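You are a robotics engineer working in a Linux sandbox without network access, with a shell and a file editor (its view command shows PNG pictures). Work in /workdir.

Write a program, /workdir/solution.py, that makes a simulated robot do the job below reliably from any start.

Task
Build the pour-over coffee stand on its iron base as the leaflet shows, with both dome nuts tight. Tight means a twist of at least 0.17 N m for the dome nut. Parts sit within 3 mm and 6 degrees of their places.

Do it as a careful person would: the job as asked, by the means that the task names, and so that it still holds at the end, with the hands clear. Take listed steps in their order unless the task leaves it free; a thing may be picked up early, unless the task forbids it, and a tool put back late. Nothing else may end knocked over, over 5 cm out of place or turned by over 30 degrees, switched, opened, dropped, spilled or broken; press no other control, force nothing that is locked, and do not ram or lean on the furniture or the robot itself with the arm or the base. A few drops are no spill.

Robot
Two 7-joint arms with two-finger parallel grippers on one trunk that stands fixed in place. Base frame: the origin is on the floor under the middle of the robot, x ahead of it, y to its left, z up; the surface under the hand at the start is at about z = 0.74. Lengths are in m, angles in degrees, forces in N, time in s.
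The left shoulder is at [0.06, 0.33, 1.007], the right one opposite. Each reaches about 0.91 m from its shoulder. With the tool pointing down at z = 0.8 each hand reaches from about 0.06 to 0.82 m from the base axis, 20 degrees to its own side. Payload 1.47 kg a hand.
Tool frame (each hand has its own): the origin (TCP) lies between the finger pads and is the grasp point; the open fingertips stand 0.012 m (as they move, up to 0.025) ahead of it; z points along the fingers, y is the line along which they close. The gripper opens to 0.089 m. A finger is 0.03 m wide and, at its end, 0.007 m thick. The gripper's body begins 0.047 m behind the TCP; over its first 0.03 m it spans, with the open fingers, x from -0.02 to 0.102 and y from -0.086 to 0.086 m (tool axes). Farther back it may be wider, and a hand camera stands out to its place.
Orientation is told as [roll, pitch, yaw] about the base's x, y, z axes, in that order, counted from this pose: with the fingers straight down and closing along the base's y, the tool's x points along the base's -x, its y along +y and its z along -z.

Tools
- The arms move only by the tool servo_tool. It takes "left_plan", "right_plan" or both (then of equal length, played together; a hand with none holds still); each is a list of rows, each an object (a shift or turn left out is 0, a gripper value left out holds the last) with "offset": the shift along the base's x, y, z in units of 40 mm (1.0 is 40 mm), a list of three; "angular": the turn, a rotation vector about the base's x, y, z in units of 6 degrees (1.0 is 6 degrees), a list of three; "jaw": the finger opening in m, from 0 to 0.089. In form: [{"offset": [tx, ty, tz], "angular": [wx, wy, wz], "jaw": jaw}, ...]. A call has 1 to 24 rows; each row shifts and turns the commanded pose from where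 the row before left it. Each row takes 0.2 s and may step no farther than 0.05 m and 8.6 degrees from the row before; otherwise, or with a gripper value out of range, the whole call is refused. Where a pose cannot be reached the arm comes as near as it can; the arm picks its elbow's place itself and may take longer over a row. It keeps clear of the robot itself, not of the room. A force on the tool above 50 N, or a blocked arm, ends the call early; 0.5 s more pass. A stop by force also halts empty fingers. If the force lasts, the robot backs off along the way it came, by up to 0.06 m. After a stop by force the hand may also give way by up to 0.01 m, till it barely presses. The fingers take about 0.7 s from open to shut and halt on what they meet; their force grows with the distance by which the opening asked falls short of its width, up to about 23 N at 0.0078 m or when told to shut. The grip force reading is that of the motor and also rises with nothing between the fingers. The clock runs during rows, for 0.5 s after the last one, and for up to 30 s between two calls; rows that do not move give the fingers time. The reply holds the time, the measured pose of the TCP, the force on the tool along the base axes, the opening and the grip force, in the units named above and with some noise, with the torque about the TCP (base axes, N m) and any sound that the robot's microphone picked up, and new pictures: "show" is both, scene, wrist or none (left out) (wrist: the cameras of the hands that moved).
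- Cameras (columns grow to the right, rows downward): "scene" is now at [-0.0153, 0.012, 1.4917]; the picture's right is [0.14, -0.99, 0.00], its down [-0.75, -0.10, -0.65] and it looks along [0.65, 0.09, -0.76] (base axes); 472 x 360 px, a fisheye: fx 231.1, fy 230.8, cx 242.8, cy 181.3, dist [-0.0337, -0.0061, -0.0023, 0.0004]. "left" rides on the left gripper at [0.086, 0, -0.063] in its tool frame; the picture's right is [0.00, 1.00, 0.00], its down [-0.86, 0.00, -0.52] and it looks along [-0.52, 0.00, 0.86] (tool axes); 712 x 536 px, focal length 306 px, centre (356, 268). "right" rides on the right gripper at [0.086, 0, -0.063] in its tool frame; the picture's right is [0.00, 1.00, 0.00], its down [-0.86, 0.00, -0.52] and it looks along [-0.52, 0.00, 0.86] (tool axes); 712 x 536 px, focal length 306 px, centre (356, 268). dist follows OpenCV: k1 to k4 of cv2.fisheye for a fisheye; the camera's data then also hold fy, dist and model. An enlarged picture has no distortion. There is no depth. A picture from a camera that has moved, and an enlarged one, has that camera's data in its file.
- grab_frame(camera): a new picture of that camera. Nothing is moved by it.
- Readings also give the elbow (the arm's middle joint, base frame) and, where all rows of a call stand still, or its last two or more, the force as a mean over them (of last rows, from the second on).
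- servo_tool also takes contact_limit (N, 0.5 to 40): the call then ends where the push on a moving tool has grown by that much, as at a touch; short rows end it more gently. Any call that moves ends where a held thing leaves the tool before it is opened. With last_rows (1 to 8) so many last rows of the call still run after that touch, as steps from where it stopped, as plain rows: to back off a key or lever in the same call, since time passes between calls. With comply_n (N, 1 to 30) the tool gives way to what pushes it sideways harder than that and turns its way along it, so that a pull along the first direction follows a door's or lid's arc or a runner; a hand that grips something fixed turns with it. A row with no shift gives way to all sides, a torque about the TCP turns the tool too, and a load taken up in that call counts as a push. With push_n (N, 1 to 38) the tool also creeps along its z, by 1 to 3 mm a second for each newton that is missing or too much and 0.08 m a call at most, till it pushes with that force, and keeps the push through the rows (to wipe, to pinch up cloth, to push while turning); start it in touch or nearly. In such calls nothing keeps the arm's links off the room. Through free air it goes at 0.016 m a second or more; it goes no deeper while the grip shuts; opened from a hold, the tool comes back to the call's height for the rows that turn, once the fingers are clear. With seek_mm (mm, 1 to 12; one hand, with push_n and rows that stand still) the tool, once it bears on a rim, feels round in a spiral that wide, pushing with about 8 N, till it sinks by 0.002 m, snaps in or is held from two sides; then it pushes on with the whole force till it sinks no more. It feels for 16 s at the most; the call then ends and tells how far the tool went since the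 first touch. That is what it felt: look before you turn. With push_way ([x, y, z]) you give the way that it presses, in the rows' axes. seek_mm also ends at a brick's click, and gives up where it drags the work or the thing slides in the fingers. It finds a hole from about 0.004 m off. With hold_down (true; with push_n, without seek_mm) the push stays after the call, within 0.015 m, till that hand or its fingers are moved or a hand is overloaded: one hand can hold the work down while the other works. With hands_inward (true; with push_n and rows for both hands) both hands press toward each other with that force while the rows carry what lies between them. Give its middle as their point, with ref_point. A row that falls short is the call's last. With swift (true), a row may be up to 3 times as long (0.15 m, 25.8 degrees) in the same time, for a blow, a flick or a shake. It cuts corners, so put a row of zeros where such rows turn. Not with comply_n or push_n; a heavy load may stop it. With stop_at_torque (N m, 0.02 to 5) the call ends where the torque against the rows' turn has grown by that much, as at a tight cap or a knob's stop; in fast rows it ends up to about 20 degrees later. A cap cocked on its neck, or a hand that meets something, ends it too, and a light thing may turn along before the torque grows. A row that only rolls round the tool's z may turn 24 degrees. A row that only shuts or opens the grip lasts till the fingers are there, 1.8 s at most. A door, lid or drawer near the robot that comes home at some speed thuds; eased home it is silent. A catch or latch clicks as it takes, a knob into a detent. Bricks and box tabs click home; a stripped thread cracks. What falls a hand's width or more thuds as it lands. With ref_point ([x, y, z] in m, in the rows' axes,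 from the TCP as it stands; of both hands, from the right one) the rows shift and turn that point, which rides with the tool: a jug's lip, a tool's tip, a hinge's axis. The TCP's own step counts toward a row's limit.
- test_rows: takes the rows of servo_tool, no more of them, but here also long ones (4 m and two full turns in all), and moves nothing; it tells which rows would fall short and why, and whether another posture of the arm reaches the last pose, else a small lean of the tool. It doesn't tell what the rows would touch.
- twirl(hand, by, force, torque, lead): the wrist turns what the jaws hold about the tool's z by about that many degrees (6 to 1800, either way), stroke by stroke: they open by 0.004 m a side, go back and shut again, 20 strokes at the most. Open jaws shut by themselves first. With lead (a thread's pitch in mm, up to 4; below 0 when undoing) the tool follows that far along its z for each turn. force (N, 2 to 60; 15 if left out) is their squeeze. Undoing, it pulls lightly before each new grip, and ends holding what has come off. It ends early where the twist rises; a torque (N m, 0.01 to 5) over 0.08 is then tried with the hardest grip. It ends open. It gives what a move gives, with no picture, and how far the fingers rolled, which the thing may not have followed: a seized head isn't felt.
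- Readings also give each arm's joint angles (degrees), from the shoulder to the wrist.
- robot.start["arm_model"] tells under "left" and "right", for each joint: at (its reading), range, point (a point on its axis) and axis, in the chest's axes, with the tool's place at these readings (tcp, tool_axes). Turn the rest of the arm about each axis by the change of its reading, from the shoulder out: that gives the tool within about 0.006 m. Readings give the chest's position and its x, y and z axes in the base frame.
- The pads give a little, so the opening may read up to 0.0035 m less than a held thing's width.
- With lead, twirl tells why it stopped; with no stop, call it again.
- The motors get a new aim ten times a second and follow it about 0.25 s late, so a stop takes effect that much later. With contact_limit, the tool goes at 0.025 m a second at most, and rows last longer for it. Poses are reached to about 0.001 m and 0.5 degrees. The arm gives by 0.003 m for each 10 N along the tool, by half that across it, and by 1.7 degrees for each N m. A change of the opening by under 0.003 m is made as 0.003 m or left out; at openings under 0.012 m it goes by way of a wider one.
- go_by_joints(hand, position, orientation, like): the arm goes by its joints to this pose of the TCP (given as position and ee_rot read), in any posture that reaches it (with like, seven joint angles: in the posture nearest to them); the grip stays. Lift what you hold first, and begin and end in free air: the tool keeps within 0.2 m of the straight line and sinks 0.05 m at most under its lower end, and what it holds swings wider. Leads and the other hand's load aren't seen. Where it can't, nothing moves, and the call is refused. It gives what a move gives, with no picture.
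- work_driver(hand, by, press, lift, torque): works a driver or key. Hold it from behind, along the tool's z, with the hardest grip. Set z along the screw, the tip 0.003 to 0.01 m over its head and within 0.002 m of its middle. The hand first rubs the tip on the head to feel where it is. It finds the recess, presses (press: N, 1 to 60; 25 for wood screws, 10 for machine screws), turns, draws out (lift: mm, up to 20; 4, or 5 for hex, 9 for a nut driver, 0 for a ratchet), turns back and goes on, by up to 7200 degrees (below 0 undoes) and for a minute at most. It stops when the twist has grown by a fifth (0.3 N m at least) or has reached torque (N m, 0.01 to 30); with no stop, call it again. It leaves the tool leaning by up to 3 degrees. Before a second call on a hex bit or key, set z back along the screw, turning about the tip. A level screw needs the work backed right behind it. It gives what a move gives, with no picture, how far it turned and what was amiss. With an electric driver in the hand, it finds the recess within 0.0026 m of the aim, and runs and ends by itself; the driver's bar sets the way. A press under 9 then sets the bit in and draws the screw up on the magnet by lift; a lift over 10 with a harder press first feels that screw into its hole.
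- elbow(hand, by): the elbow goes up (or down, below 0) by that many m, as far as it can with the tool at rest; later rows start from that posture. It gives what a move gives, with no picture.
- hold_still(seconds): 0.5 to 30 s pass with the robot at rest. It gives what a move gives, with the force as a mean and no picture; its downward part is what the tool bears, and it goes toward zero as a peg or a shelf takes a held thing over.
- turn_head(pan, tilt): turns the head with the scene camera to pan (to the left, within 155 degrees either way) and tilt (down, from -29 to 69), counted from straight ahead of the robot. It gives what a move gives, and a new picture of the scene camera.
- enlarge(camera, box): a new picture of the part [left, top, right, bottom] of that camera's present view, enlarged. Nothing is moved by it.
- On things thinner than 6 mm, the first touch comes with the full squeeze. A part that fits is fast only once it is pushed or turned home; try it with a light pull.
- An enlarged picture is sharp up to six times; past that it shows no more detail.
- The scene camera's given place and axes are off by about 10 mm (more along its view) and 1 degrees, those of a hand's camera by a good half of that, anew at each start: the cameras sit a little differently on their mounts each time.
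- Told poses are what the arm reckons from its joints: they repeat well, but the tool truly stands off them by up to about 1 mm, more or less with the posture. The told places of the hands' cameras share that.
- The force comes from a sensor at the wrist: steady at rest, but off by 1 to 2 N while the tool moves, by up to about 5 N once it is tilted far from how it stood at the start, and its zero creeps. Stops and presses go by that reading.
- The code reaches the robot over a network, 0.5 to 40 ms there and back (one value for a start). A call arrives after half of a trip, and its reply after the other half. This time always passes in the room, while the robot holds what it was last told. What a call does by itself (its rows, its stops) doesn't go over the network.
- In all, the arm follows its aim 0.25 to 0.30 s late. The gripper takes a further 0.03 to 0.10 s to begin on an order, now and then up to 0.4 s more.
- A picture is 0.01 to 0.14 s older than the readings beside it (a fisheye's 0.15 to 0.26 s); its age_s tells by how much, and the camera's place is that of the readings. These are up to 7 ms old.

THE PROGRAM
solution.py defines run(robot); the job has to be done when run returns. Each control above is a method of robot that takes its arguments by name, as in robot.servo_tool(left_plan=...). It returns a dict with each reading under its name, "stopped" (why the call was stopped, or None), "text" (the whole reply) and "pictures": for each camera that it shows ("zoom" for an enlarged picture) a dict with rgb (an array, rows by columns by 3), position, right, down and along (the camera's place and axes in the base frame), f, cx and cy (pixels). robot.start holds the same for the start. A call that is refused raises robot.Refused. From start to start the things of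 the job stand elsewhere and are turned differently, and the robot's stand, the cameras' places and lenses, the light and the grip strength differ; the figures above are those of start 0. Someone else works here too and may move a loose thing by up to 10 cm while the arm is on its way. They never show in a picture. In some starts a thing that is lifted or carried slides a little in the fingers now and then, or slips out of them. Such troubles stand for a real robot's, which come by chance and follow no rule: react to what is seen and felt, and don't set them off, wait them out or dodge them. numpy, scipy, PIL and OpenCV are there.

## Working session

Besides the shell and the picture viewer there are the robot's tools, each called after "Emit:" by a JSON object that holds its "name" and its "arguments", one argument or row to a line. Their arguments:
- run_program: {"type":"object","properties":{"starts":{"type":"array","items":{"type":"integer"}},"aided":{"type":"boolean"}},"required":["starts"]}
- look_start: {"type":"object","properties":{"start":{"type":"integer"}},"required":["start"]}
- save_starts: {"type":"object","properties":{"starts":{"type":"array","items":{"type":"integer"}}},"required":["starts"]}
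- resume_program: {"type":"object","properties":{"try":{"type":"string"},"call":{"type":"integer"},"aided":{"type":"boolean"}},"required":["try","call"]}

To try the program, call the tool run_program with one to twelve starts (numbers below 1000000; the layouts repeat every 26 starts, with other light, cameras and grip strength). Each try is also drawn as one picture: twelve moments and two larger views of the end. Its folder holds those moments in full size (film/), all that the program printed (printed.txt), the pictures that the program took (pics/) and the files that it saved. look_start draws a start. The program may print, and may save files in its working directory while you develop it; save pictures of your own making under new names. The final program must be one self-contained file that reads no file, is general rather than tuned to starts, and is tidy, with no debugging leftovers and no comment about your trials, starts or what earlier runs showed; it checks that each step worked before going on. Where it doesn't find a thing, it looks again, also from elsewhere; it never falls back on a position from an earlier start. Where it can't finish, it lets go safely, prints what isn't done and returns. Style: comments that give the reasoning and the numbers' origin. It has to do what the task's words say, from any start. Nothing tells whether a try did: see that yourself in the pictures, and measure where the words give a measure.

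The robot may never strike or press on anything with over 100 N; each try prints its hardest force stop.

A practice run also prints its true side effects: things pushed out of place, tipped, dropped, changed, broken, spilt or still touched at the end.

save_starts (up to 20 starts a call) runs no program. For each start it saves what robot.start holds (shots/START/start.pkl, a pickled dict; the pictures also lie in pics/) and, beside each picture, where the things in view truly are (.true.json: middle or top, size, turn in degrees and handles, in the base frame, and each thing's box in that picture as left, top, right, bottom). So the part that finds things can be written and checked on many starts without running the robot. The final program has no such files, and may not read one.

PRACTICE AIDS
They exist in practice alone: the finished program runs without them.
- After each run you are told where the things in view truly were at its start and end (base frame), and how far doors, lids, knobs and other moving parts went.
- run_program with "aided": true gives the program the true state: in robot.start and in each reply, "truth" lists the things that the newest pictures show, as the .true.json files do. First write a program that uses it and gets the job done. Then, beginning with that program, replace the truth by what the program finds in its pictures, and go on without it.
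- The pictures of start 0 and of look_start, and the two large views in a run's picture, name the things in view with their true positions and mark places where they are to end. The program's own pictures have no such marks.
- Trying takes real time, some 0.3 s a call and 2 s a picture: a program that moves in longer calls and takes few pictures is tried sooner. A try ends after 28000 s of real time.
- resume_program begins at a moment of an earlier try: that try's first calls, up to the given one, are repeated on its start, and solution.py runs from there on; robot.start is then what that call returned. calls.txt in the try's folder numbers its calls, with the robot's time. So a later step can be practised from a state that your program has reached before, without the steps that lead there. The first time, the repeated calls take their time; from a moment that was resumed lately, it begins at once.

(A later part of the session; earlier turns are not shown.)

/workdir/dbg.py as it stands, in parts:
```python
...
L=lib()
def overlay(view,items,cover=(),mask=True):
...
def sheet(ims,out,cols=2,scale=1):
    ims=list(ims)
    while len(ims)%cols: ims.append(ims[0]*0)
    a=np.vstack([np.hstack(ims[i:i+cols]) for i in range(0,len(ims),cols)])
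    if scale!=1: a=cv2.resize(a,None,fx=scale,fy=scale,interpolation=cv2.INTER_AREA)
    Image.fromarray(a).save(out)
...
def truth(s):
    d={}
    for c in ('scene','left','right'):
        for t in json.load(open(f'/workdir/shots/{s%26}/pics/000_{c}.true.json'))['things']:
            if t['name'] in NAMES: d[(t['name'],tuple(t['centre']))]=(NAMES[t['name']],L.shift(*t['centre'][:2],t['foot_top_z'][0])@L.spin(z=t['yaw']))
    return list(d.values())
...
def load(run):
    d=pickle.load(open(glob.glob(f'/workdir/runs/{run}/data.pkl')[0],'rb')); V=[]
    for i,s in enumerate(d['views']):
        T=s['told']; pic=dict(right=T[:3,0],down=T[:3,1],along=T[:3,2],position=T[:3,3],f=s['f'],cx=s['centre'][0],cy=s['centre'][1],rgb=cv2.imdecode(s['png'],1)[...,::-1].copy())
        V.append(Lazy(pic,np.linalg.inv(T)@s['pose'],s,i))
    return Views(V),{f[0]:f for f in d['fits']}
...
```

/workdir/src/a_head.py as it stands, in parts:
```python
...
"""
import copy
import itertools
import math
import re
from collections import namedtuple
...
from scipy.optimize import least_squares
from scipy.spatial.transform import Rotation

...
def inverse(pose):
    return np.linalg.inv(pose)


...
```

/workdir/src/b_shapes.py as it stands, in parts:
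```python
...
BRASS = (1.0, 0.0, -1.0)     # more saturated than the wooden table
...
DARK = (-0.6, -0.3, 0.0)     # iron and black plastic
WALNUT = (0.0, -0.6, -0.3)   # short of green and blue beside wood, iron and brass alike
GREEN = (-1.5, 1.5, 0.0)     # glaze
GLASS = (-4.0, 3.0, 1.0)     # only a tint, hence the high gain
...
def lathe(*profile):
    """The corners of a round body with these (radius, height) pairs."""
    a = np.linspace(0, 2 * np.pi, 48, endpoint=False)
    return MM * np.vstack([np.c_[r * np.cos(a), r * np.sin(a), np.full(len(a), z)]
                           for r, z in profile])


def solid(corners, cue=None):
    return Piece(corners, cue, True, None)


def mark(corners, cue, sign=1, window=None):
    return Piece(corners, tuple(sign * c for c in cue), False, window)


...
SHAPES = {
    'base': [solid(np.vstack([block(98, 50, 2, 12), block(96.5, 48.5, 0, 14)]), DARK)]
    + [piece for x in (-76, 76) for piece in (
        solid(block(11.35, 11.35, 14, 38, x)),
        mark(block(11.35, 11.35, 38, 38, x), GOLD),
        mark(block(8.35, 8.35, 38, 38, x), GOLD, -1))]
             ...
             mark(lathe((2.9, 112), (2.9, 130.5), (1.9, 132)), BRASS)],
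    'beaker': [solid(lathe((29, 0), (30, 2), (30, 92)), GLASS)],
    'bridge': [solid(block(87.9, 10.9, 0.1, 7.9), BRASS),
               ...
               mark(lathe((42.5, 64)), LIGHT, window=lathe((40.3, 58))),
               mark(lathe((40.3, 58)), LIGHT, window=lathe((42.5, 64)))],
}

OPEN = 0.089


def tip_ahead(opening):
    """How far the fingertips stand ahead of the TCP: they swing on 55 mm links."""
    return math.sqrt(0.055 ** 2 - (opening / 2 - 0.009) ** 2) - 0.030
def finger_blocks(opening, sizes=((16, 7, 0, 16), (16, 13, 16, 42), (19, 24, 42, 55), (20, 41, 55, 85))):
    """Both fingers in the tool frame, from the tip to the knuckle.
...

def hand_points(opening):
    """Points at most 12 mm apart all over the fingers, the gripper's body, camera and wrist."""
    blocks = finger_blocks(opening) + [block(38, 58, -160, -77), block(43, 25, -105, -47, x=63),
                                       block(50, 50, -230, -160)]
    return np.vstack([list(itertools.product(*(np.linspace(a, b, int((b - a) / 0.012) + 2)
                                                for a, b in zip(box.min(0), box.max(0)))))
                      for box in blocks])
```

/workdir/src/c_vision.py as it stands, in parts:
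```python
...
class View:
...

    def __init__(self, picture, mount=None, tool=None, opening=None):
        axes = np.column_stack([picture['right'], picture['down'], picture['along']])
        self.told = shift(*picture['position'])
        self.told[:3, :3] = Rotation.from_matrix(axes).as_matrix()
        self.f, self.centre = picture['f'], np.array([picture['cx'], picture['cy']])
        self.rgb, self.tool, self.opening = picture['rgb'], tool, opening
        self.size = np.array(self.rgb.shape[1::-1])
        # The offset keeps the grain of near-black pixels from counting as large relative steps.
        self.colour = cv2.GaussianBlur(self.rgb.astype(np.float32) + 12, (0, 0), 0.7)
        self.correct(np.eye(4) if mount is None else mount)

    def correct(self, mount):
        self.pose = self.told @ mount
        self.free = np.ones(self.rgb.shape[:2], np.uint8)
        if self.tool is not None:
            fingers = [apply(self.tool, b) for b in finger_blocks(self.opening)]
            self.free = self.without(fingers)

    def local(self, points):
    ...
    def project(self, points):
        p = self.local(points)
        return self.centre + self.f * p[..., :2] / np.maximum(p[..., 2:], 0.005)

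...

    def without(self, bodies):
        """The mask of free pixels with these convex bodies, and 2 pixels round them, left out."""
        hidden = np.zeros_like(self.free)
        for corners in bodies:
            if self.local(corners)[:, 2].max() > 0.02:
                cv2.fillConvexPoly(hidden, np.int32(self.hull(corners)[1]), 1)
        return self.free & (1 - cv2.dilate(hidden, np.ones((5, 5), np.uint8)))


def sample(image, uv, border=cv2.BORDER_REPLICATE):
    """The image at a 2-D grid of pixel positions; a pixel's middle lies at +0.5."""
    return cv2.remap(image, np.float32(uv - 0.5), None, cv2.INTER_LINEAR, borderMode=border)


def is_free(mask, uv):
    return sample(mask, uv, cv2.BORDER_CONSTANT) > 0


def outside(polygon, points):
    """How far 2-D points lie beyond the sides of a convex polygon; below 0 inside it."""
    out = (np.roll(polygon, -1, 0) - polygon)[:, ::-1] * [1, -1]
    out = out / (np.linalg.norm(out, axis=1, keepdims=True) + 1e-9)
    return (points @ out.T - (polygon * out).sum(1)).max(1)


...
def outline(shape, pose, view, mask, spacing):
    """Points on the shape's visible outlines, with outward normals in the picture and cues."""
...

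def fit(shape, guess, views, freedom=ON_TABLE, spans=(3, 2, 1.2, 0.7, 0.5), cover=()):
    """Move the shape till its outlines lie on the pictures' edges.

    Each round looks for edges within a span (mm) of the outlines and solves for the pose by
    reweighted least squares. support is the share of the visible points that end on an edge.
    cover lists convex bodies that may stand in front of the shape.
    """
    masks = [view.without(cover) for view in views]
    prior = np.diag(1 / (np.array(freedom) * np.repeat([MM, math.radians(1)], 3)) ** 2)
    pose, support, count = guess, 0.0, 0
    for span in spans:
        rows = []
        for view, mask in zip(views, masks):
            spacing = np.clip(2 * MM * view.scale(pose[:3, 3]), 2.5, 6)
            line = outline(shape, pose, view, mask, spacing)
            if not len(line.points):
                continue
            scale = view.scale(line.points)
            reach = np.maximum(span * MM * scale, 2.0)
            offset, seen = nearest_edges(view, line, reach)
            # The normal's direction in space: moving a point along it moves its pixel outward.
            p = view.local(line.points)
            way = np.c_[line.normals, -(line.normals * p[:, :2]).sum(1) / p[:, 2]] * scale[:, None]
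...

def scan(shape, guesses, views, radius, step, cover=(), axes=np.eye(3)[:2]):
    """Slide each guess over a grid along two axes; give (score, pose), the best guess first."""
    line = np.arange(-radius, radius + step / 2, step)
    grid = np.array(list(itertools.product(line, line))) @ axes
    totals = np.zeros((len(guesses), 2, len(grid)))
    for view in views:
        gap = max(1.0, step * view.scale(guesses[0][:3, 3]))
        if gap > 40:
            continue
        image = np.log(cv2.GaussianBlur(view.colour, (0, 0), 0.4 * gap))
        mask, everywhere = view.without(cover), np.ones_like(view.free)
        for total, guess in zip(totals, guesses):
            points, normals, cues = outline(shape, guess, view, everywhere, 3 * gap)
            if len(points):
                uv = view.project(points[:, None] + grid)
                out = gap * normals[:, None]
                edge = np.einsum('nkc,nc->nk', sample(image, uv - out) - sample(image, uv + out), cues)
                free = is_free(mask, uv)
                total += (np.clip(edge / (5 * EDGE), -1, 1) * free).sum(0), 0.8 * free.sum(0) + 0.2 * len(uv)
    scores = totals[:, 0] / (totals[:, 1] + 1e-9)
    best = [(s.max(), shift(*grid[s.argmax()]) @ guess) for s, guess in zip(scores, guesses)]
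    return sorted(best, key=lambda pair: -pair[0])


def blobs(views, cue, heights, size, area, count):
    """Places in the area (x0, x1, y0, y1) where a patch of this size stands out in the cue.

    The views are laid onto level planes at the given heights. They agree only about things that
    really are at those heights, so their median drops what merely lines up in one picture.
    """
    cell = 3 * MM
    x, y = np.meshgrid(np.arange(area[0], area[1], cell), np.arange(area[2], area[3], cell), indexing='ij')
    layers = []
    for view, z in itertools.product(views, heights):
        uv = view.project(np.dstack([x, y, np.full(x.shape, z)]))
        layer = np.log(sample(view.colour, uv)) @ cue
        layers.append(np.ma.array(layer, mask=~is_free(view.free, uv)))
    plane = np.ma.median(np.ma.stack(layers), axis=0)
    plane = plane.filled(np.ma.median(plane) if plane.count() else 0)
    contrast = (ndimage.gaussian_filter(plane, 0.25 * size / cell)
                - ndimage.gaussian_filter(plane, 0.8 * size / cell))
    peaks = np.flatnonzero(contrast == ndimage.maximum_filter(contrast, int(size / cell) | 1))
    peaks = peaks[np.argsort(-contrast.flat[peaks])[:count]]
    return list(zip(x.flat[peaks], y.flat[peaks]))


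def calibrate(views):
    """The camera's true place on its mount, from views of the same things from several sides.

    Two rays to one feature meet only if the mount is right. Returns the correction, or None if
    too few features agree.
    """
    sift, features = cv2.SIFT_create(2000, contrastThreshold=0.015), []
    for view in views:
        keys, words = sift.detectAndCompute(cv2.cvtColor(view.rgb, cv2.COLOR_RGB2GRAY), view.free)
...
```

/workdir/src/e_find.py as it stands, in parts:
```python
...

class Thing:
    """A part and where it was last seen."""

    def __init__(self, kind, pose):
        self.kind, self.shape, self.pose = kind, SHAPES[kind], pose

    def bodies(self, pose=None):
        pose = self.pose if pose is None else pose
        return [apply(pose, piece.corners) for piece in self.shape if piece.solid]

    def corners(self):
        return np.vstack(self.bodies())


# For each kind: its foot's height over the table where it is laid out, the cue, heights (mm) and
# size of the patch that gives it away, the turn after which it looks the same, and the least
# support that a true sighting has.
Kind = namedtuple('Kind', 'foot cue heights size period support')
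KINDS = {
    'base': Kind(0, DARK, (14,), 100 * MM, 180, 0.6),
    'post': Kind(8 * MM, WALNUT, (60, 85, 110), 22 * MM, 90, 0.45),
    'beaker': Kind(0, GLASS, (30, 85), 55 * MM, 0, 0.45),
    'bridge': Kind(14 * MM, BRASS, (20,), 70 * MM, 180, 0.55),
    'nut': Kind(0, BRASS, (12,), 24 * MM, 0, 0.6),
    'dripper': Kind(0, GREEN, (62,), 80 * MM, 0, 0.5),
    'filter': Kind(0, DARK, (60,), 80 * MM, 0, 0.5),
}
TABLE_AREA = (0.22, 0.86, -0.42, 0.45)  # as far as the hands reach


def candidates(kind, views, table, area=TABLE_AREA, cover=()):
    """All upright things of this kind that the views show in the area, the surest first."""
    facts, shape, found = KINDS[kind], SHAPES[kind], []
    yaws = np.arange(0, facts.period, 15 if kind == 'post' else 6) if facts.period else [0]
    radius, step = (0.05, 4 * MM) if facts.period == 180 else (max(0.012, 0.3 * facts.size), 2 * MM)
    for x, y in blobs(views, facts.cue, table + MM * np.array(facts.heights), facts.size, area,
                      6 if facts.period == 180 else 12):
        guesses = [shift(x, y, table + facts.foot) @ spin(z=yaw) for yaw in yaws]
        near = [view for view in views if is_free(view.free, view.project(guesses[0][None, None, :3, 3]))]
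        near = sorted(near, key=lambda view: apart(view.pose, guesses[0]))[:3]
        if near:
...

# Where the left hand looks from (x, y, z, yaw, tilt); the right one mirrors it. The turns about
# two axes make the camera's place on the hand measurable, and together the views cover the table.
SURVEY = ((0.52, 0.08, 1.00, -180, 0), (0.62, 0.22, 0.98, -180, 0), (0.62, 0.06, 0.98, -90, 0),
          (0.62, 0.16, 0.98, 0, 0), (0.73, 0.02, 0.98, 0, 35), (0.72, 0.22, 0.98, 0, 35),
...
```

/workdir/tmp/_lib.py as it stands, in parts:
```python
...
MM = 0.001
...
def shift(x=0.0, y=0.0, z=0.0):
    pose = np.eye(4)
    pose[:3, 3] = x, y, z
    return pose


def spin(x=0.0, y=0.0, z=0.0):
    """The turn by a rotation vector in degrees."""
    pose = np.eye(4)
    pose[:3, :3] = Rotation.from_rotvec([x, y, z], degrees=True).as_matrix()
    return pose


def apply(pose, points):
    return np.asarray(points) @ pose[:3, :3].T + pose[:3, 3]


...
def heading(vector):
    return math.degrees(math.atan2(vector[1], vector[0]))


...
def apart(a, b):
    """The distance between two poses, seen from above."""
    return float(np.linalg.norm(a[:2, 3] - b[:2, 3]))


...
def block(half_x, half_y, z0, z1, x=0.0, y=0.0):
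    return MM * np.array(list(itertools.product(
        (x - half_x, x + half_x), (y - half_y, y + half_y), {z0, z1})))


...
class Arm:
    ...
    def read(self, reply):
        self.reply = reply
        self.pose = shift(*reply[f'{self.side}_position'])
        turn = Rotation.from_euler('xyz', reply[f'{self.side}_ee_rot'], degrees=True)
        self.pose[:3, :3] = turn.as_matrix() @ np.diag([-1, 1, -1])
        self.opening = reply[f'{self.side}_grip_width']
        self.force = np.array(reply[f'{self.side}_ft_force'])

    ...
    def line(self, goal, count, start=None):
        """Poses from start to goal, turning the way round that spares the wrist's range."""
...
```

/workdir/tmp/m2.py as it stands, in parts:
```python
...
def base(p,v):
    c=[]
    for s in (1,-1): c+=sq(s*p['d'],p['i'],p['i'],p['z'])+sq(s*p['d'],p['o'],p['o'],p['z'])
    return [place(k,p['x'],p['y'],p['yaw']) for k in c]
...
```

```bash
cd /workdir && python3 - <<'EOF'
import re
p='src/c_vision.py'; s=open(p).read()
a=s.index('def blobs('); b=s.index('def calibrate(')
new='''CELL = 3 * MM


def level_map(views, heights, area):
    """The area (x0, x1, y0, y1) from above: x, y and the log colour against the table's.

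    The views are laid onto level planes at the given heights. They agree only about things that
    really are at those heights, so their median drops what merely lines up in one picture.
    """
    x, y = np.meshgrid(np.arange(area[0], area[1], CELL), np.arange(area[2], area[3], CELL), indexing='ij')
    layers = []
    for view, z in itertools.product(views, heights):
        uv = view.project(np.dstack([x, y, np.full(x.shape, z)]))
        layer, free = np.log(sample(view.colour, uv)), is_free(view.free, uv)
        if free.any():
            layers.append(np.ma.array(layer - np.median(layer[free], axis=0), mask=np.dstack([~free] * 3)))
    colour = np.ma.median(np.ma.stack(layers), axis=0).filled(0) if layers else np.zeros(x.shape + (3,))
    return x, y, colour


def blobs(views, cue, heights, size, area):
    """Places in the area where a patch of this size stands out in the cue, the clearest first."""
    x, y, colour = level_map(views, heights, area)
    contrast = (ndimage.gaussian_filter(colour @ cue, 0.25 * size / CELL, mode='constant')
                - ndimage.gaussian_filter(colour @ cue, 0.8 * size / CELL, mode='constant'))
    peaks = np.flatnonzero(contrast == ndimage.maximum_filter(contrast, int(size / CELL) | 1))
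    peaks = peaks[np.argsort(-contrast.flat[peaks])]
    return list(zip(x.flat[peaks], y.flat[peaks]))


'''
open(p,'w').write(s[:a]+new+s[b:])
p='src/b_shapes.py'; s=open(p).read()
s=s.replace("""    'beaker': [solid(lathe((29, 0), (30, 2), (30, 92)), GLASS)],""","""    'beaker': [solid(lathe((29, 0), (30, 2), (30, 92)), GLASS), mark(lathe((30.2, 56), (30.2, 78)), CORK)],""")
s=s.replace("""LIGHT = ""","""CORK = (1.5, -1.5, 0.0)      # the beaker's band: redder than both the glass and the table
TAPE = (0.5, 0.5, -1.0)      # yellow
LIGHT = """,1)
open(p,'w').write(s)
EOF
cat > tmp/t5.py <<'EOF'
import sys,time; sys.path.insert(0,'.')
from dbg import *
ims=[]
for s in (3,4,6,9):
    V,F=load(f'006_start{s}'); V=V[:]; T=[T for n,T in truth(s) if n=='beaker'][0]
    near=[v for v in V if L.is_free(v.free,v.project((T[:3,3]+[0,0,.046])[None,None]))]
    near=sorted(near,key=lambda v:L.apart(v.pose,T))[:5]
    f=L.fit(L.SHAPES['beaker'],T,near); print(s,f.support,f.count,(f.pose-T)[:3,3]*1e3)
    for v in (near+near)[:5]:
        o=overlay(v,[('beaker',f.pose)]); c=v.project(T[:3,3]+[0,0,.046]); 
        ims.append(cv2.resize(cv2.getRectSubPix(o,(150,150),tuple(map(float,c))),None,fx=2,fy=2,interpolation=cv2.INTER_CUBIC))
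sheet(ims,'tmp/a.png',5)
EOF
python3 tmp/t5.py
```

```text
3 0.5799595141700404 988 [-0.4562139  -0.20652935 -0.3129309 ]
4 0.5611775528978841 1087 [ 0.76040923 -0.28026445 -0.02602776]
6 0.5130260521042084 499 [-0.31900008  0.00663008  0.51266272]
9 0.578743961352657 1035 [-0.36442793  0.76090267 -0.06598152]
```

View /workdir/tmp/a.png

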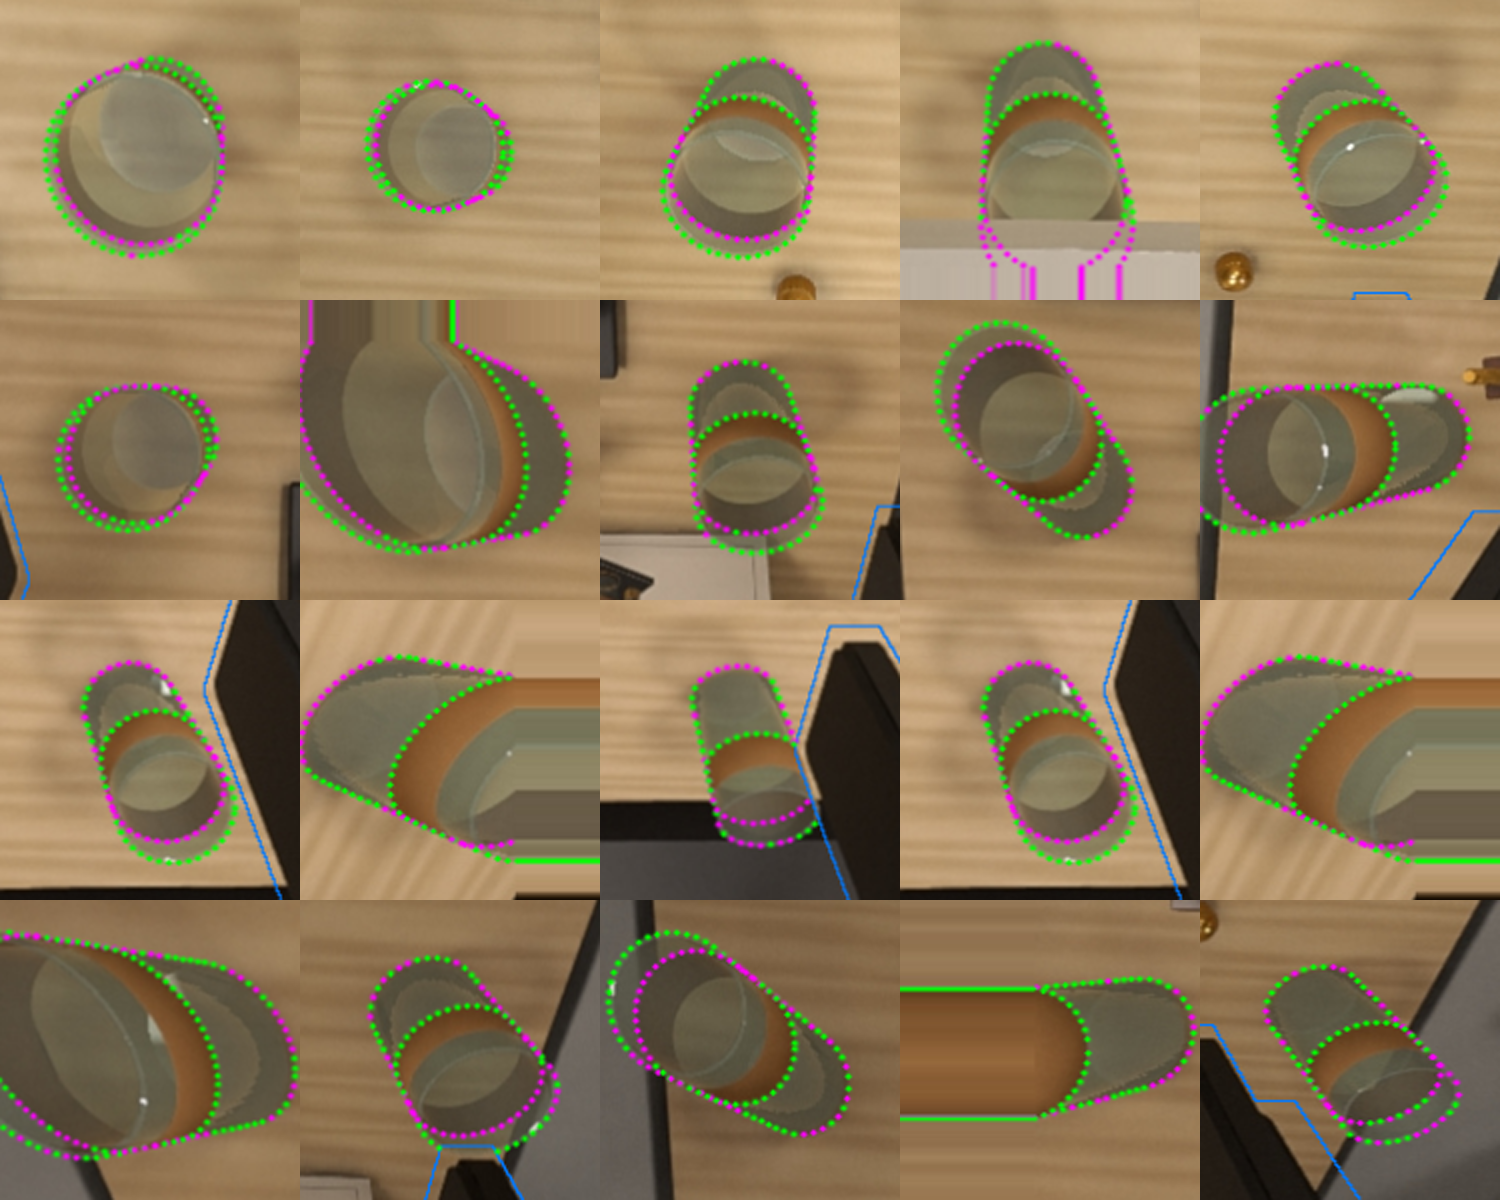

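```bash
cd /workdir && python3 - <<'EOF'
import pickle,numpy as np
for p in pickle.load(open('runs/005_start0/shots.pkl','rb'))[:8]:
    print(p['hand'],np.round(p['along'],3),round(p['f']),round(p['cx']),round(p['cy']),p['rgb'].shape)
EOF
python3 - <<'EOF'
import sys; sys.path.insert(0,'/workdir')
from dbg import *
for s in (3,4,5,6,7,9,11):
    V,F=load(f'006_start{s}')
    for i in (0,7):
        a=np.array([v.rgb[:,356].astype(float).mean(1) for v in V[i:i+7]]); sd=a.std(0)
        print(s,i,np.round((np.linalg.inv(V[i].told)@V[i].pose)[:3,3]*1e3,1),[int(x) for x in sd[440:536:8]])
EOF
```

```text
left [ 0.518 -0.    -0.856] 306 356 268 (536, 712, 3)
left [ 0.518 -0.    -0.856] 838 364 439 (536, 712, 3)
left [ 0.874 -0.004 -0.487] 306 356 268 (536, 712, 3)
left [ 0.874 -0.004 -0.487] 991 362 62 (536, 712, 3)
right [ 0.516 -0.001 -0.857] 306 356 268 (536, 712, 3)
right [ 0.516 -0.001 -0.857] 991 362 480 (536, 712, 3)
right [ 0.516 -0.001 -0.857] 1211 459 48 (536, 712, 3)
right [ 0.989 -0.002 -0.15 ] 306 356 268 (536, 712, 3)
3 0 [ 5.7  3.2 -5.4] [55, 39, 52, 35, 29, 25, 26, 34, 53, 14, 12, 18]
3 7 [-1.9 -1.9 13.7] [44, 52, 45, 45, 42, 42, 39, 52, 43, 67, 62, 66]
4 0 [  4.8  -0.1 -10.2] [40, 39, 36, 39, 38, 40, 51, 56, 13, 37, 36, 36]
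4 7 [ 4.8 -0.4  2.6] [58, 52, 58, 65, 61, 63, 65, 49, 67, 66, 67, 66]
5 0 [3.4 3.9 1.2] [44, 28, 30, 31, 29, 31, 34, 42, 47, 43, 45, 50]
5 7 [ 4.3 -5.8 -6.5] [66, 58, 49, 45, 45, 44, 51, 51, 42, 61, 67, 66]
6 0 [-1.4 -4.2 -5.3] [53, 39, 37, 34, 32, 30, 31, 31, 51, 61, 58, 58]
6 7 [ -5.8   3.4 -18.1] [42, 43, 54, 51, 47, 17, 40, 40, 39, 39, 40, 39]
7 0 [-0.6 -6.3  1.8] [58, 53, 35, 38, 38, 35, 31, 34, 34, 51, 52, 54]
7 7 [-0.8  2.7  2.9] [33, 33, 32, 35, 35, 35, 38, 49, 49, 50, 53, 53]
9 0 [ 1.3  0.8 -3.3] [42, 39, 37, 33, 34, 30, 26, 29, 47, 46, 53, 48]
9 7 [ 7.7 -2.6  8.1] [51, 45, 44, 43, 47, 44, 45, 45, 46, 60, 62, 62]
11 0 [ -1.2  -9.1 -16.3] [53, 45, 33, 25, 26, 25, 22, 24, 45, 45, 45, 49]
11 7 [  0.1   3.8 -14.2] [31, 34, 34, 34, 33, 13, 48, 48, 48, 48, 48, 48]
```

```bash
cd /workdir && python3 - <<'EOF'
p='src/b_shapes.py'; s=open(p).read()
s=s.replace("""CORK = (1.5, -1.5, 0.0)      # the beaker's band: redder than both the glass and the table
TAPE = (0.5, 0.5, -1.0)      # yellow
""","""CORK = (1.0, -1.5, -0.5)     # the beaker's band: redder and darker than glass and table
""")
open(p,'w').write(s)
p='src/c_vision.py'; s=open(p).read()
s=s.replace("""        if self.tool is not None:
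            fingers = [apply(self.tool, b) for b in finger_blocks(self.opening)]
            self.free = self.without(fingers)
""","""        self.free[max(0, int(self.centre[1] + 0.66 * self.f)):] = 0  # the camera's own housing
        self.free = self.without([apply(self.tool, b) for b in finger_blocks(self.opening)])
""")
s=s.replace("def __init__(self, picture, mount=None, tool=None, opening=None):","def __init__(self, picture, mount, tool, opening):")
s=s.replace("self.correct(np.eye(4) if mount is None else mount)","self.correct(mount)")
open(p,'w').write(s)

p='src/e_find.py'; s=open(p).read()
a=s.index('class Thing'); b=s.index('# Where the left hand looks from')
new='''class Thing:
    """A part and where it was last seen."""

    def __init__(self, kind, pose):
        self.kind, self.shape, self.pose = kind, SHAPES[kind], pose

    def bodies(self, pose=None):
        pose = self.pose if pose is None else pose
        return [apply(pose, piece.corners) for piece in self.shape if piece.solid]

    def corners(self, pose=None):
        return np.vstack(self.bodies(pose))

    def covers(self, place):
        """Whether the place (x, y) lies within the part's outline, seen from above."""
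        return any(outside(cv2.convexHull(np.float32(body[:, :2]))[:, 0], np.array([place]))[0] < 5 * MM
                   for body in self.bodies())


# For each kind, in the order of the search: how many there are, the foot's height over the table
# where it is laid out, the cue, heights (mm) and size of the patch that gives it away, how far
# that patch may lie from its middle, the turn after which it looks the same, and the least
# support that a true sighting has.
Kind = namedtuple('Kind', 'count foot cue heights size slack period support')
KINDS = {
    'base': Kind(1, 0, DARK, (14,), 170 * MM, 60 * MM, 180, 0.55),
    'dripper': Kind(1, 0, GREEN, (62,), 80 * MM, 24 * MM, 0, 0.5),
    'filter': Kind(1, 0, DARK, (60,), 80 * MM, 24 * MM, 0, 0.45),
    'bridge': Kind(1, 14 * MM, BRASS, (20,), 70 * MM, 50 * MM, 180, 0.5),
    'post': Kind(2, 8 * MM, WALNUT, (60, 85, 110), 22 * MM, 6 * MM, 90, 0.45),
    'beaker': Kind(1, 0, GLASS, (5, 30), 55 * MM, 36 * MM, 0, 0.45),
    'nut': Kind(2, 0, BRASS, (12,), 24 * MM, 10 * MM, 0, 0.55),
}
TABLE_AREA = (0.26, 0.85, -0.42, 0.48)  # as far as the hands reach


def sightings(kind, views, table, area, others):
    """Fits of upright things of this kind in the area, apart from the others; the surest first."""
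    facts, shape, found = KINDS[kind], SHAPES[kind], []
    yaws = np.arange(0, facts.period, 15 if kind == 'post' else 6) if facts.period else [0]
    seeds = blobs(views, facts.cue, table + MM * np.array(facts.heights), facts.size, area)
    seeds = [seed for seed in seeds if not any(other.covers(seed) for other in others)]
    for x, y in seeds[:4 if facts.period == 180 else 8]:
        guesses = [shift(x, y, table + facts.foot) @ spin(z=yaw) for yaw in yaws]
        near = [view for view in views if is_free(view.free, view.project(guesses[0][None, None, :3, 3]))]
        near = sorted(near, key=lambda view: apart(view.pose, guesses[0]))[:5]
        if near:
            _, pose = scan(shape, guesses, near, facts.slack, max(2 * MM, facts.slack / 14))[0]
            found.append(fit(shape, pose, near, spans=(4, 3, 2, 1.2, 0.7, 0.5)))
    distinct, taken = [], list(others)
    for seen in sorted(found, key=lambda seen: -seen.support):
        if seen.count > 25 and not any(other.covers(seen.pose[:2, 3]) for other in taken):
            distinct.append(seen)
            taken.append(Thing(kind, seen.pose))
    return distinct


def own_area(views, table, base):
    """This job's part of the table: from the base out to the tape or the table's edge.

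    Parts of other jobs lie beyond them, and one of these looks just like a dome nut.
    """
    _, y, colour = level_map(views, [table], TABLE_AREA)
    borders = y[0, (abs(colour @ BRASS) > 0.15).mean(0) > 0.75]
    middle = base.pose[1, 3]
    return (*TABLE_AREA[:2], max(borders[borders < middle - 0.1], default=TABLE_AREA[2]),
            min(borders[borders > middle + 0.1], default=TABLE_AREA[3]))


'''
open(p,'w').write(s[:a]+new+s[b:])
EOF
cat > tmp/t2.py <<'EOF'
import sys,time; sys.path.insert(0,'.')
from dbg import *
for s in map(int,sys.argv[1:]):
    V,F=load(f'006_start{s}'); V=V[:]; tr=truth(s); area=L.TABLE_AREA; th=[]; line=[]; t=time.time()
    for kind in L.KINDS:
        c=L.sightings(kind,V,0.74,area,th); out=[]
        for f in c[:L.KINDS[kind].count+1]:
            d=min(L.apart(f.pose,T) for n,T in tr if n==kind)
            out.append(('*%.1f:'%(d*1e3) if d<0.006 else '(%.2f %.2f)'%tuple(f.pose[:2,3]))+'%.2f'%f.support)
        th+=[L.Thing(kind,f.pose) for f in c[:L.KINDS[kind].count]]
        if kind=='base': area=L.own_area(V,0.74,th[0])
        line.append(kind+' '+' '.join(out))
    print(s,np.round(area[2:],3),' | '.join(line),'%.0fs'%(time.time()-t))
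EOF
(python3 tmp/t2.py 3 4 5 6 > tmp/o1 2>&1 & python3 tmp/t2.py 7 9 11 > tmp/o2 2>&1; wait; cat tmp/o1 tmp/o2)
```

```text
3 [-0.228  0.333] base *0.6:0.94 (0.67 -0.15)0.24 | dripper *0.8:0.89 (0.69 -0.18)0.40 | filter *0.7:0.79 (0.82 0.13)0.19 | bridge *0.5:0.79 (0.33 -0.25)0.21 | post *0.2:0.71 *0.2:0.69 (0.27 0.33)0.22 | beaker *0.5:0.84 (0.85 -0.04)0.23 | nut *0.9:0.95 *1.1:0.84 (0.26 -0.23)0.46 10s
4 [-0.177  0.384] base *0.6:0.97 (0.74 -0.46)0.26 | dripper *0.7:0.87 (0.73 -0.07)0.41 | filter *0.6:0.69 (0.83 -0.02)0.18 | bridge *1.0:0.80 (0.49 -0.18)0.23 | post *1.2:0.73 *0.3:0.73 (0.84 0.04)0.21 | beaker *0.8:0.78 (0.85 0.02)0.23 | nut *0.8:0.95 *0.9:0.90 (0.26 -0.18)0.51 10s
5 [-0.327  0.234] base *0.5:0.97 (0.54 0.28)0.20 | dripper *0.9:0.93 (0.62 -0.27)0.40 | filter *1.0:0.63 (0.82 -0.22)0.19 | bridge *1.0:0.84 (0.38 -0.30)0.30 | post *0.6:0.74 *0.3:0.68 (0.84 -0.17)0.22 | beaker *0.3:0.76 (0.85 -0.22)0.27 | nut *0.6:1.00 *0.2:0.89 (0.32 -0.32)0.31 9s
6 [-0.276  0.285] base *0.7:0.94 (0.48 0.33)0.23 | dripper *0.9:0.94 (0.71 -0.22)0.49 | filter *0.7:0.70 (0.83 -0.09)0.21 | bridge *0.6:0.77 (0.57 -0.30)0.21 | post *0.3:0.75 *0.5:0.65 (0.28 0.28)0.18 | beaker *0.8:0.67 (0.85 -0.05)0.26 | nut *0.9:0.87 *1.0:0.86 (0.36 -0.28)0.37 10s
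7 [-0.228  0.333] base *0.3:0.94 (0.54 0.38)0.21 | dripper *0.9:0.90 (0.75 -0.20)0.33 | filter *1.4:0.66 (0.83 -0.04)0.16 | bridge *0.7:0.91 (0.57 -0.25)0.24 | post *0.3:0.71 *0.2:0.71 (0.84 -0.01)0.28 | beaker *0.1:0.82 (0.37 0.36)0.43 | nut *1.3:0.92 *0.7:0.89 (0.60 -0.23)0.41 10s
9 [-0.126  0.438] base *0.4:0.99 (0.75 -0.40)0.19 | dripper *1.2:0.80 (0.71 -0.08)0.39 | filter *1.0:0.68 (0.81 0.20)0.17 | bridge *0.6:0.83 (0.53 -0.13)0.23 | post *0.3:0.77 *0.9:0.70 (0.84 -0.03)0.25 | beaker *0.8:0.74 (0.85 0.07)0.23 | nut *0.5:1.00 *1.3:0.90 (0.57 -0.13)0.34 9s
11 [-0.327  0.234] base *1.8:0.80 (0.54 0.28)0.20 | dripper *1.7:0.97 (0.72 -0.23)0.44 | filter *1.5:0.74 (0.27 0.02)0.17 | bridge *1.9:0.84 (0.46 -0.35)0.25 | post *1.2:0.70 *0.8:0.62 (0.29 0.23)0.14 | beaker *0.4:0.83 (0.48 0.26)0.24 | nut *0.7:0.89 *1.3:0.75 (0.27 -0.33)0.42 10s
```

```bash
cd /workdir
python3 - <<'EOF'
import json
d={}
for c in ('scene','left','right'):
    for t in json.load(open(f'/workdir/shots/3/pics/000_{c}.true.json'))['things']: d[(t['name'],tuple(t['centre']))]=t
for t in d.values(): print(t['name'],t['centre'],t.get('size'),t['yaw'],t['foot_top_z'])
EOF
```

```text
iron stand base [0.665, 0.0, 0.759] [0.196, 0.1, 0.038] -90.0 [0.74, 0.778]
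walnut post [0.776, 0.13, 0.814] [0.016, 0.016, 0.132] -89.0 [0.748, 0.88]
walnut post [0.777, 0.07, 0.814] [0.016, 0.016, 0.132] -89.0 [0.748, 0.88]
glass beaker [0.578, 0.195, 0.786] [0.06, 0.06, 0.092] 95.0 [0.74, 0.832]
brass bridge [0.515, -0.002, 0.758] [0.176, 0.07, 0.008] -57.0 [0.754, 0.762]
teal dripper [0.45, -0.16, 0.773] [0.092, 0.092, 0.067] 178.0 [0.74, 0.807]
mesh filter [0.688, -0.184, 0.772] [0.091, 0.091, 0.064] -16.0 [0.74, 0.804]
dome nut [0.456, 0.178, 0.75] [0.025, 0.024, 0.021] 22.0 [0.74, 0.761]
dome nut [0.692, 0.15, 0.75] [0.025, 0.024, 0.021] 24.0 [0.74, 0.761]
bridge rest [0.515, -0.002, 0.747] [0.132, 0.048, 0.014] -57.0 [0.74, 0.754]
crank grip [0.565, -0.288, 0.758] [0.029, 0.029, 0.037] -90.0 [0.74, 0.777]
crank nut [0.645, -0.278, 0.749] [0.025, 0.024, 0.018] -90.0 [0.74, 0.758]
mill crank [0.565, -0.391, 0.751] [0.09, 0.018, 0.023] -90.0 [0.74, 0.763]
crank spacer [0.645, -0.335, 0.744] [0.02, 0.019, 0.009] -90.0 [0.74, 0.749]
red tape gun [0.569, 0.454, 0.769] [0.307, 0.125, 0.058] 10.0 [0.74, 0.798]
grind setting ring [0.645, -0.4, 0.75] [0.04, 0.038, 0.02] -90.0 [0.74, 0.76]
```

```bash
cd /workdir && python3 - <<'EOF'
import sys; sys.path.insert(0,'.')
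from dbg import *
V,F=load('006_start4'); tr=truth(4); ims=[]
for kind,ids in (('post',(2,3,6,9)),('bridge',(1,2,9,10))):
    T=[T for n,T in tr if n==kind]; p=np.mean([t[:3,3] for t in T],0)
    for i in ids:
        v=V[i]; im=v.rgb.copy()
        B=L.shift(*p[:2],0.74)@L.spin(z=L.heading(T[0][:3,0]))
        box=L.block(56,26,0,22) if kind=='post' else L.block(62,20,0,22)
        for u in v.project(L.apply(B,box)): cv2.circle(im,tuple(map(int,u)),1,(255,0,255),-1)
        ims.append(cv2.resize(cv2.getRectSubPix(im,(200,200),tuple(map(float,v.project(p)))),None,fx=1.7,fy=1.7,interpolation=cv2.INTER_CUBIC))
sheet(ims,'tmp/a.png',4)
EOF
```

```text
(no output)
```

View /workdir/tmp/a.png

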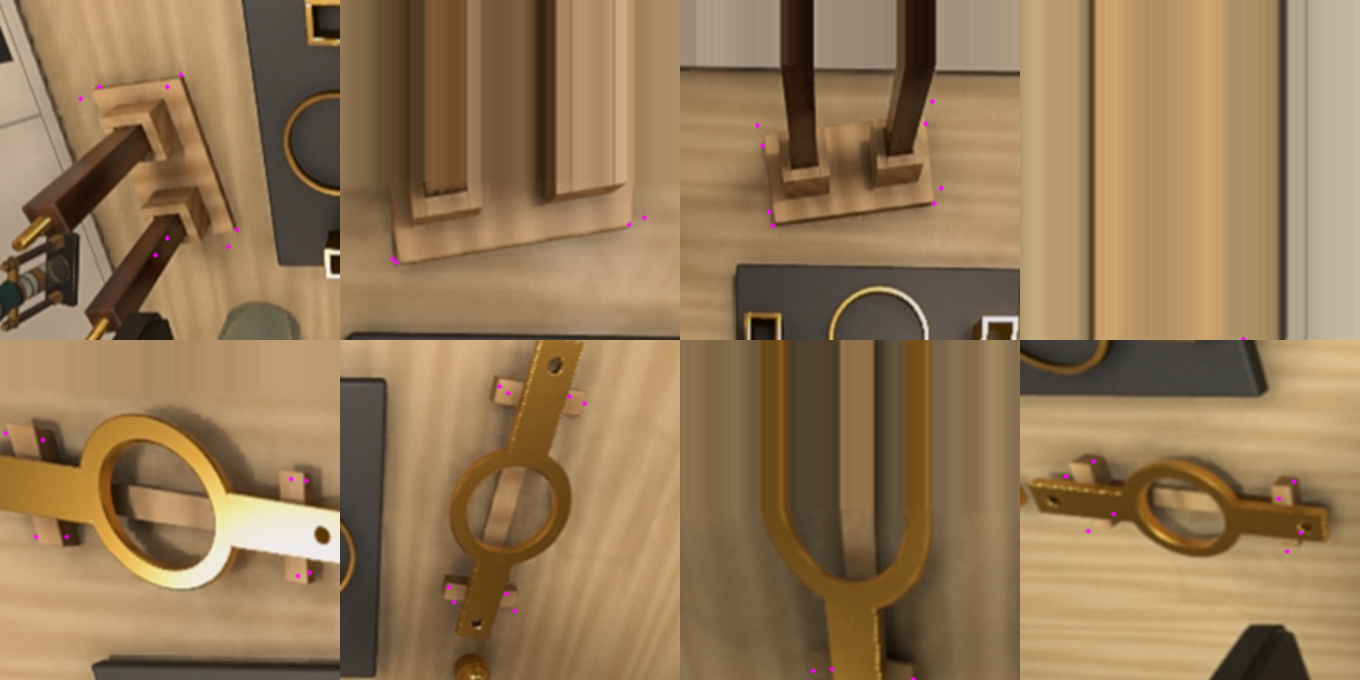

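```bash
cd /workdir && python3 - <<'EOF'
p='src/a_head.py'; s=open(p).read()
s=s.replace("import copy\nimport itertools\n","import copy\nimport functools\nimport itertools\n")
s=s.replace("from scipy.spatial.transform","from scipy.spatial import ConvexHull\nfrom scipy.spatial.transform")
open(p,'w').write(s)

p='src/b_shapes.py'; s=open(p).read()
s=s.replace("""               mark(lathe((40.3, 58)), LIGHT, window=lathe((42.5, 64)))],
}
""","""               mark(lathe((40.3, 58)), LIGHT, window=lathe((42.5, 64)))],
    # These are only kept clear of. A neighbour's place and the leaflet begin at x = 0.
    'holder': [solid(block(57, 28, 0, 8)), solid(block(47, 17, 8, 32))],
    'rest': [solid(block(66, 24, 0, 14))],
    'neighbour': [solid(block(200, 600, 0, 60, 225)), solid(block(200, 600, 0, 160, 360))],
    'leaflet': [solid(np.vstack([block(90, 800, 0, 0, 90), block(1, 800, 280, 280, 90)]))],
}
""")
a=s.index('def hand_points')
s=s[:a]+'''def filled(bodies):
    """Points at most 12 mm apart all through the boxes round these bodies."""
    return np.vstack([list(itertools.product(*(np.linspace(a, b, int((b - a) / 0.012) + 2)
                                                for a, b in zip(body.min(0), body.max(0)))))
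                      for body in bodies])


@functools.lru_cache(None)
def hand_points(opening):
    """The fingers, the gripper's body, the camera and the wrist, in the tool frame."""
    return filled(finger_blocks(opening) + [block(38, 58, -160, -77), block(43, 25, -105, -47, x=63),
                                            block(50, 50, -230, -160)])


@functools.lru_cache(None)
def facets(kind):
    """For each solid piece of a shape: its box and the planes of its faces."""
    return [(piece.corners.min(0), piece.corners.max(0),
             np.unique(ConvexHull(piece.corners).equations.round(6), axis=0))
            for piece in SHAPES[kind] if piece.solid]
'''
open(p,'w').write(s)

p='src/c_vision.py'; s=open(p).read()
s=s.replace("""        self.free = self.without([apply(self.tool, b) for b in finger_blocks(self.opening)])
""","""        self.free = self.hiding([apply(self.tool, b) for b in finger_blocks(self.opening)]).free
""")
s=s.replace('''    def without(self, bodies):
        """The mask of free pixels with these convex bodies, and 2 pixels round them, left out."""
        hidden = np.zeros_like(self.free)
''','''    def hiding(self, bodies):
        """This view with these convex bodies, and 2 pixels round them, no longer counted as free."""
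        view, hidden = copy.copy(self), np.zeros_like(self.free)
''')
s=s.replace("""        return self.free & (1 - cv2.dilate(hidden, np.ones((5, 5), np.uint8)))
""","""        view.free = self.free & (1 - cv2.dilate(hidden, np.ones((5, 5), np.uint8)))
        return view
""")
s=s.replace("spans=(3, 2, 1.2, 0.7, 0.5), cover=()):","spans=(3, 2, 1.2, 0.7, 0.5)):")
s=s.replace("""    cover lists convex bodies that may stand in front of the shape.
""","")
s=s.replace("""    masks = [view.without(cover) for view in views]
""","")
s=s.replace("for view, mask in zip(views, masks):","for view in views:")
s=s.replace("line = outline(shape, pose, view, mask, spacing)","line = outline(shape, pose, view, view.free, spacing)")
s=s.replace("radius, step, cover=(), axes","radius, step, axes")
s=s.replace("""        mask, everywhere = view.without(cover), np.ones_like(view.free)
""","""        everywhere = np.ones_like(view.free)
""")
s=s.replace("free = is_free(mask, uv)\n                total","free = is_free(view.free, uv)\n                total")
open(p,'w').write(s)

p='src/e_find.py'; s=open(p).read()
s=s.replace('''    def covers(self, place):''','''    def gap(self, points):
        """The least distance from the points to the part, up to 30 mm; below 0 inside it."""
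        points, least = apply(inverse(self.pose), points), 30 * MM
        for low, high, planes in facets(self.kind):
            near = points[((points > low - least) & (points < high + least)).all(1)]
            least = (near @ planes[:, :3].T + planes[:, 3]).max(1).min(initial=least)
        return least

    def covers(self, place):''')
s=s.replace("TABLE_AREA = (0.26, 0.85, -0.42, 0.48)","TABLE_AREA = (0.26, 0.88, -0.42, 0.48)")
a=s.index('def own_area'); b=s.index('# Where the left hand looks from')
s=s[:a]+'''def own_area(views, table, base):
    """This job's part of the table: from the base out to the tape, the table's edge and the leaflet.

    Parts of other jobs lie beyond them, and one of these looks just like a dome nut.
    """
    x, y, colour = level_map(views, [table], TABLE_AREA)
    foreign, (base_x, base_y) = abs(colour @ BRASS) > 0.15, base.pose[:2, 3]
    sides = y[0, foreign.mean(0) > 0.75]
    backs = x[foreign[:, abs(y[0] - base_y) < 0.1].mean(1) > 0.6, 0]
    return (TABLE_AREA[0], min(backs[backs > base_x + 0.1], default=TABLE_AREA[1]),
            max(sides[sides < base_y - 0.1], default=TABLE_AREA[2]),
            min(sides[sides > base_y + 0.1], default=TABLE_AREA[3]))


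'''+s[b:]
s=s.replace("(0.62, 0.22, 0.98, -180, 0)","(0.62, 0.22, 0.98, -165, 0)").replace("24 * MM, 10 * MM, 0, 0.55)","24 * MM, 10 * MM, 0, 0.6)")
open(p,'w').write(s)

p='dbg.py'; s=open(p).read()
s=s.replace("view.without(cover)","view.hiding(cover).free")
open(p,'w').write(s)
EOF
sed -i 's/np.round(area\[2:\],3)/np.round(area[1:],3)/' tmp/t2.py
(python3 tmp/t2.py 3 4 > tmp/o1 2>&1 & python3 tmp/t2.py 9 11 > tmp/o2 2>&1; wait; cat tmp/o1 tmp/o2)
```

```text
3 [ 0.827 -0.228  0.333] base *0.6:0.93 (0.67 -0.15)0.24 | dripper *0.8:0.89 (0.69 -0.18)0.40 | filter *0.7:0.79 (0.27 0.29)0.15 | bridge *0.5:0.79 (0.33 -0.25)0.21 | post *0.2:0.71 *0.2:0.69 (0.83 -0.02)0.22 | beaker *0.5:0.84 (0.38 0.36)0.28 | nut *0.9:0.95 *1.1:0.84 (0.26 -0.23)0.46 10s
4 [ 0.833 -0.177  0.384] base *0.6:0.97 (0.74 -0.46)0.26 | dripper *0.7:0.87 (0.73 -0.07)0.41 | filter *0.6:0.69 (0.83 -0.02)0.19 | bridge *1.0:0.80 (0.49 -0.18)0.23 | post *1.2:0.73 *0.3:0.73 (0.83 0.02)0.19 | beaker *0.8:0.78 (0.54 0.41)0.19 | nut *0.8:0.95 *0.9:0.90 (0.26 -0.18)0.51 10s
9 [ 0.83  -0.126  0.438] base *0.4:0.99 (0.75 -0.40)0.19 | dripper *1.2:0.80 (0.71 -0.08)0.39 | filter *1.0:0.68 (0.81 0.20)0.18 | bridge *0.6:0.83 (0.53 -0.13)0.23 | post *0.3:0.77 *0.9:0.70 (0.27 0.33)0.22 | beaker *0.8:0.74 (0.85 0.09)0.25 | nut *0.5:1.00 *1.3:0.90 (0.57 -0.13)0.34 10s
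11 [ 0.833 -0.327  0.234] base *1.8:0.80 (0.54 0.28)0.20 | dripper *1.7:0.97 (0.72 -0.23)0.44 | filter *1.5:0.74 (0.27 0.02)0.17 | bridge *1.9:0.84 (0.46 -0.35)0.25 | post *1.2:0.70 *0.8:0.62 (0.29 0.23)0.14 | beaker *0.4:0.83 (0.48 0.26)0.24 | nut *0.7:0.89 *1.3:0.75 (0.27 -0.33)0.42 10s
```

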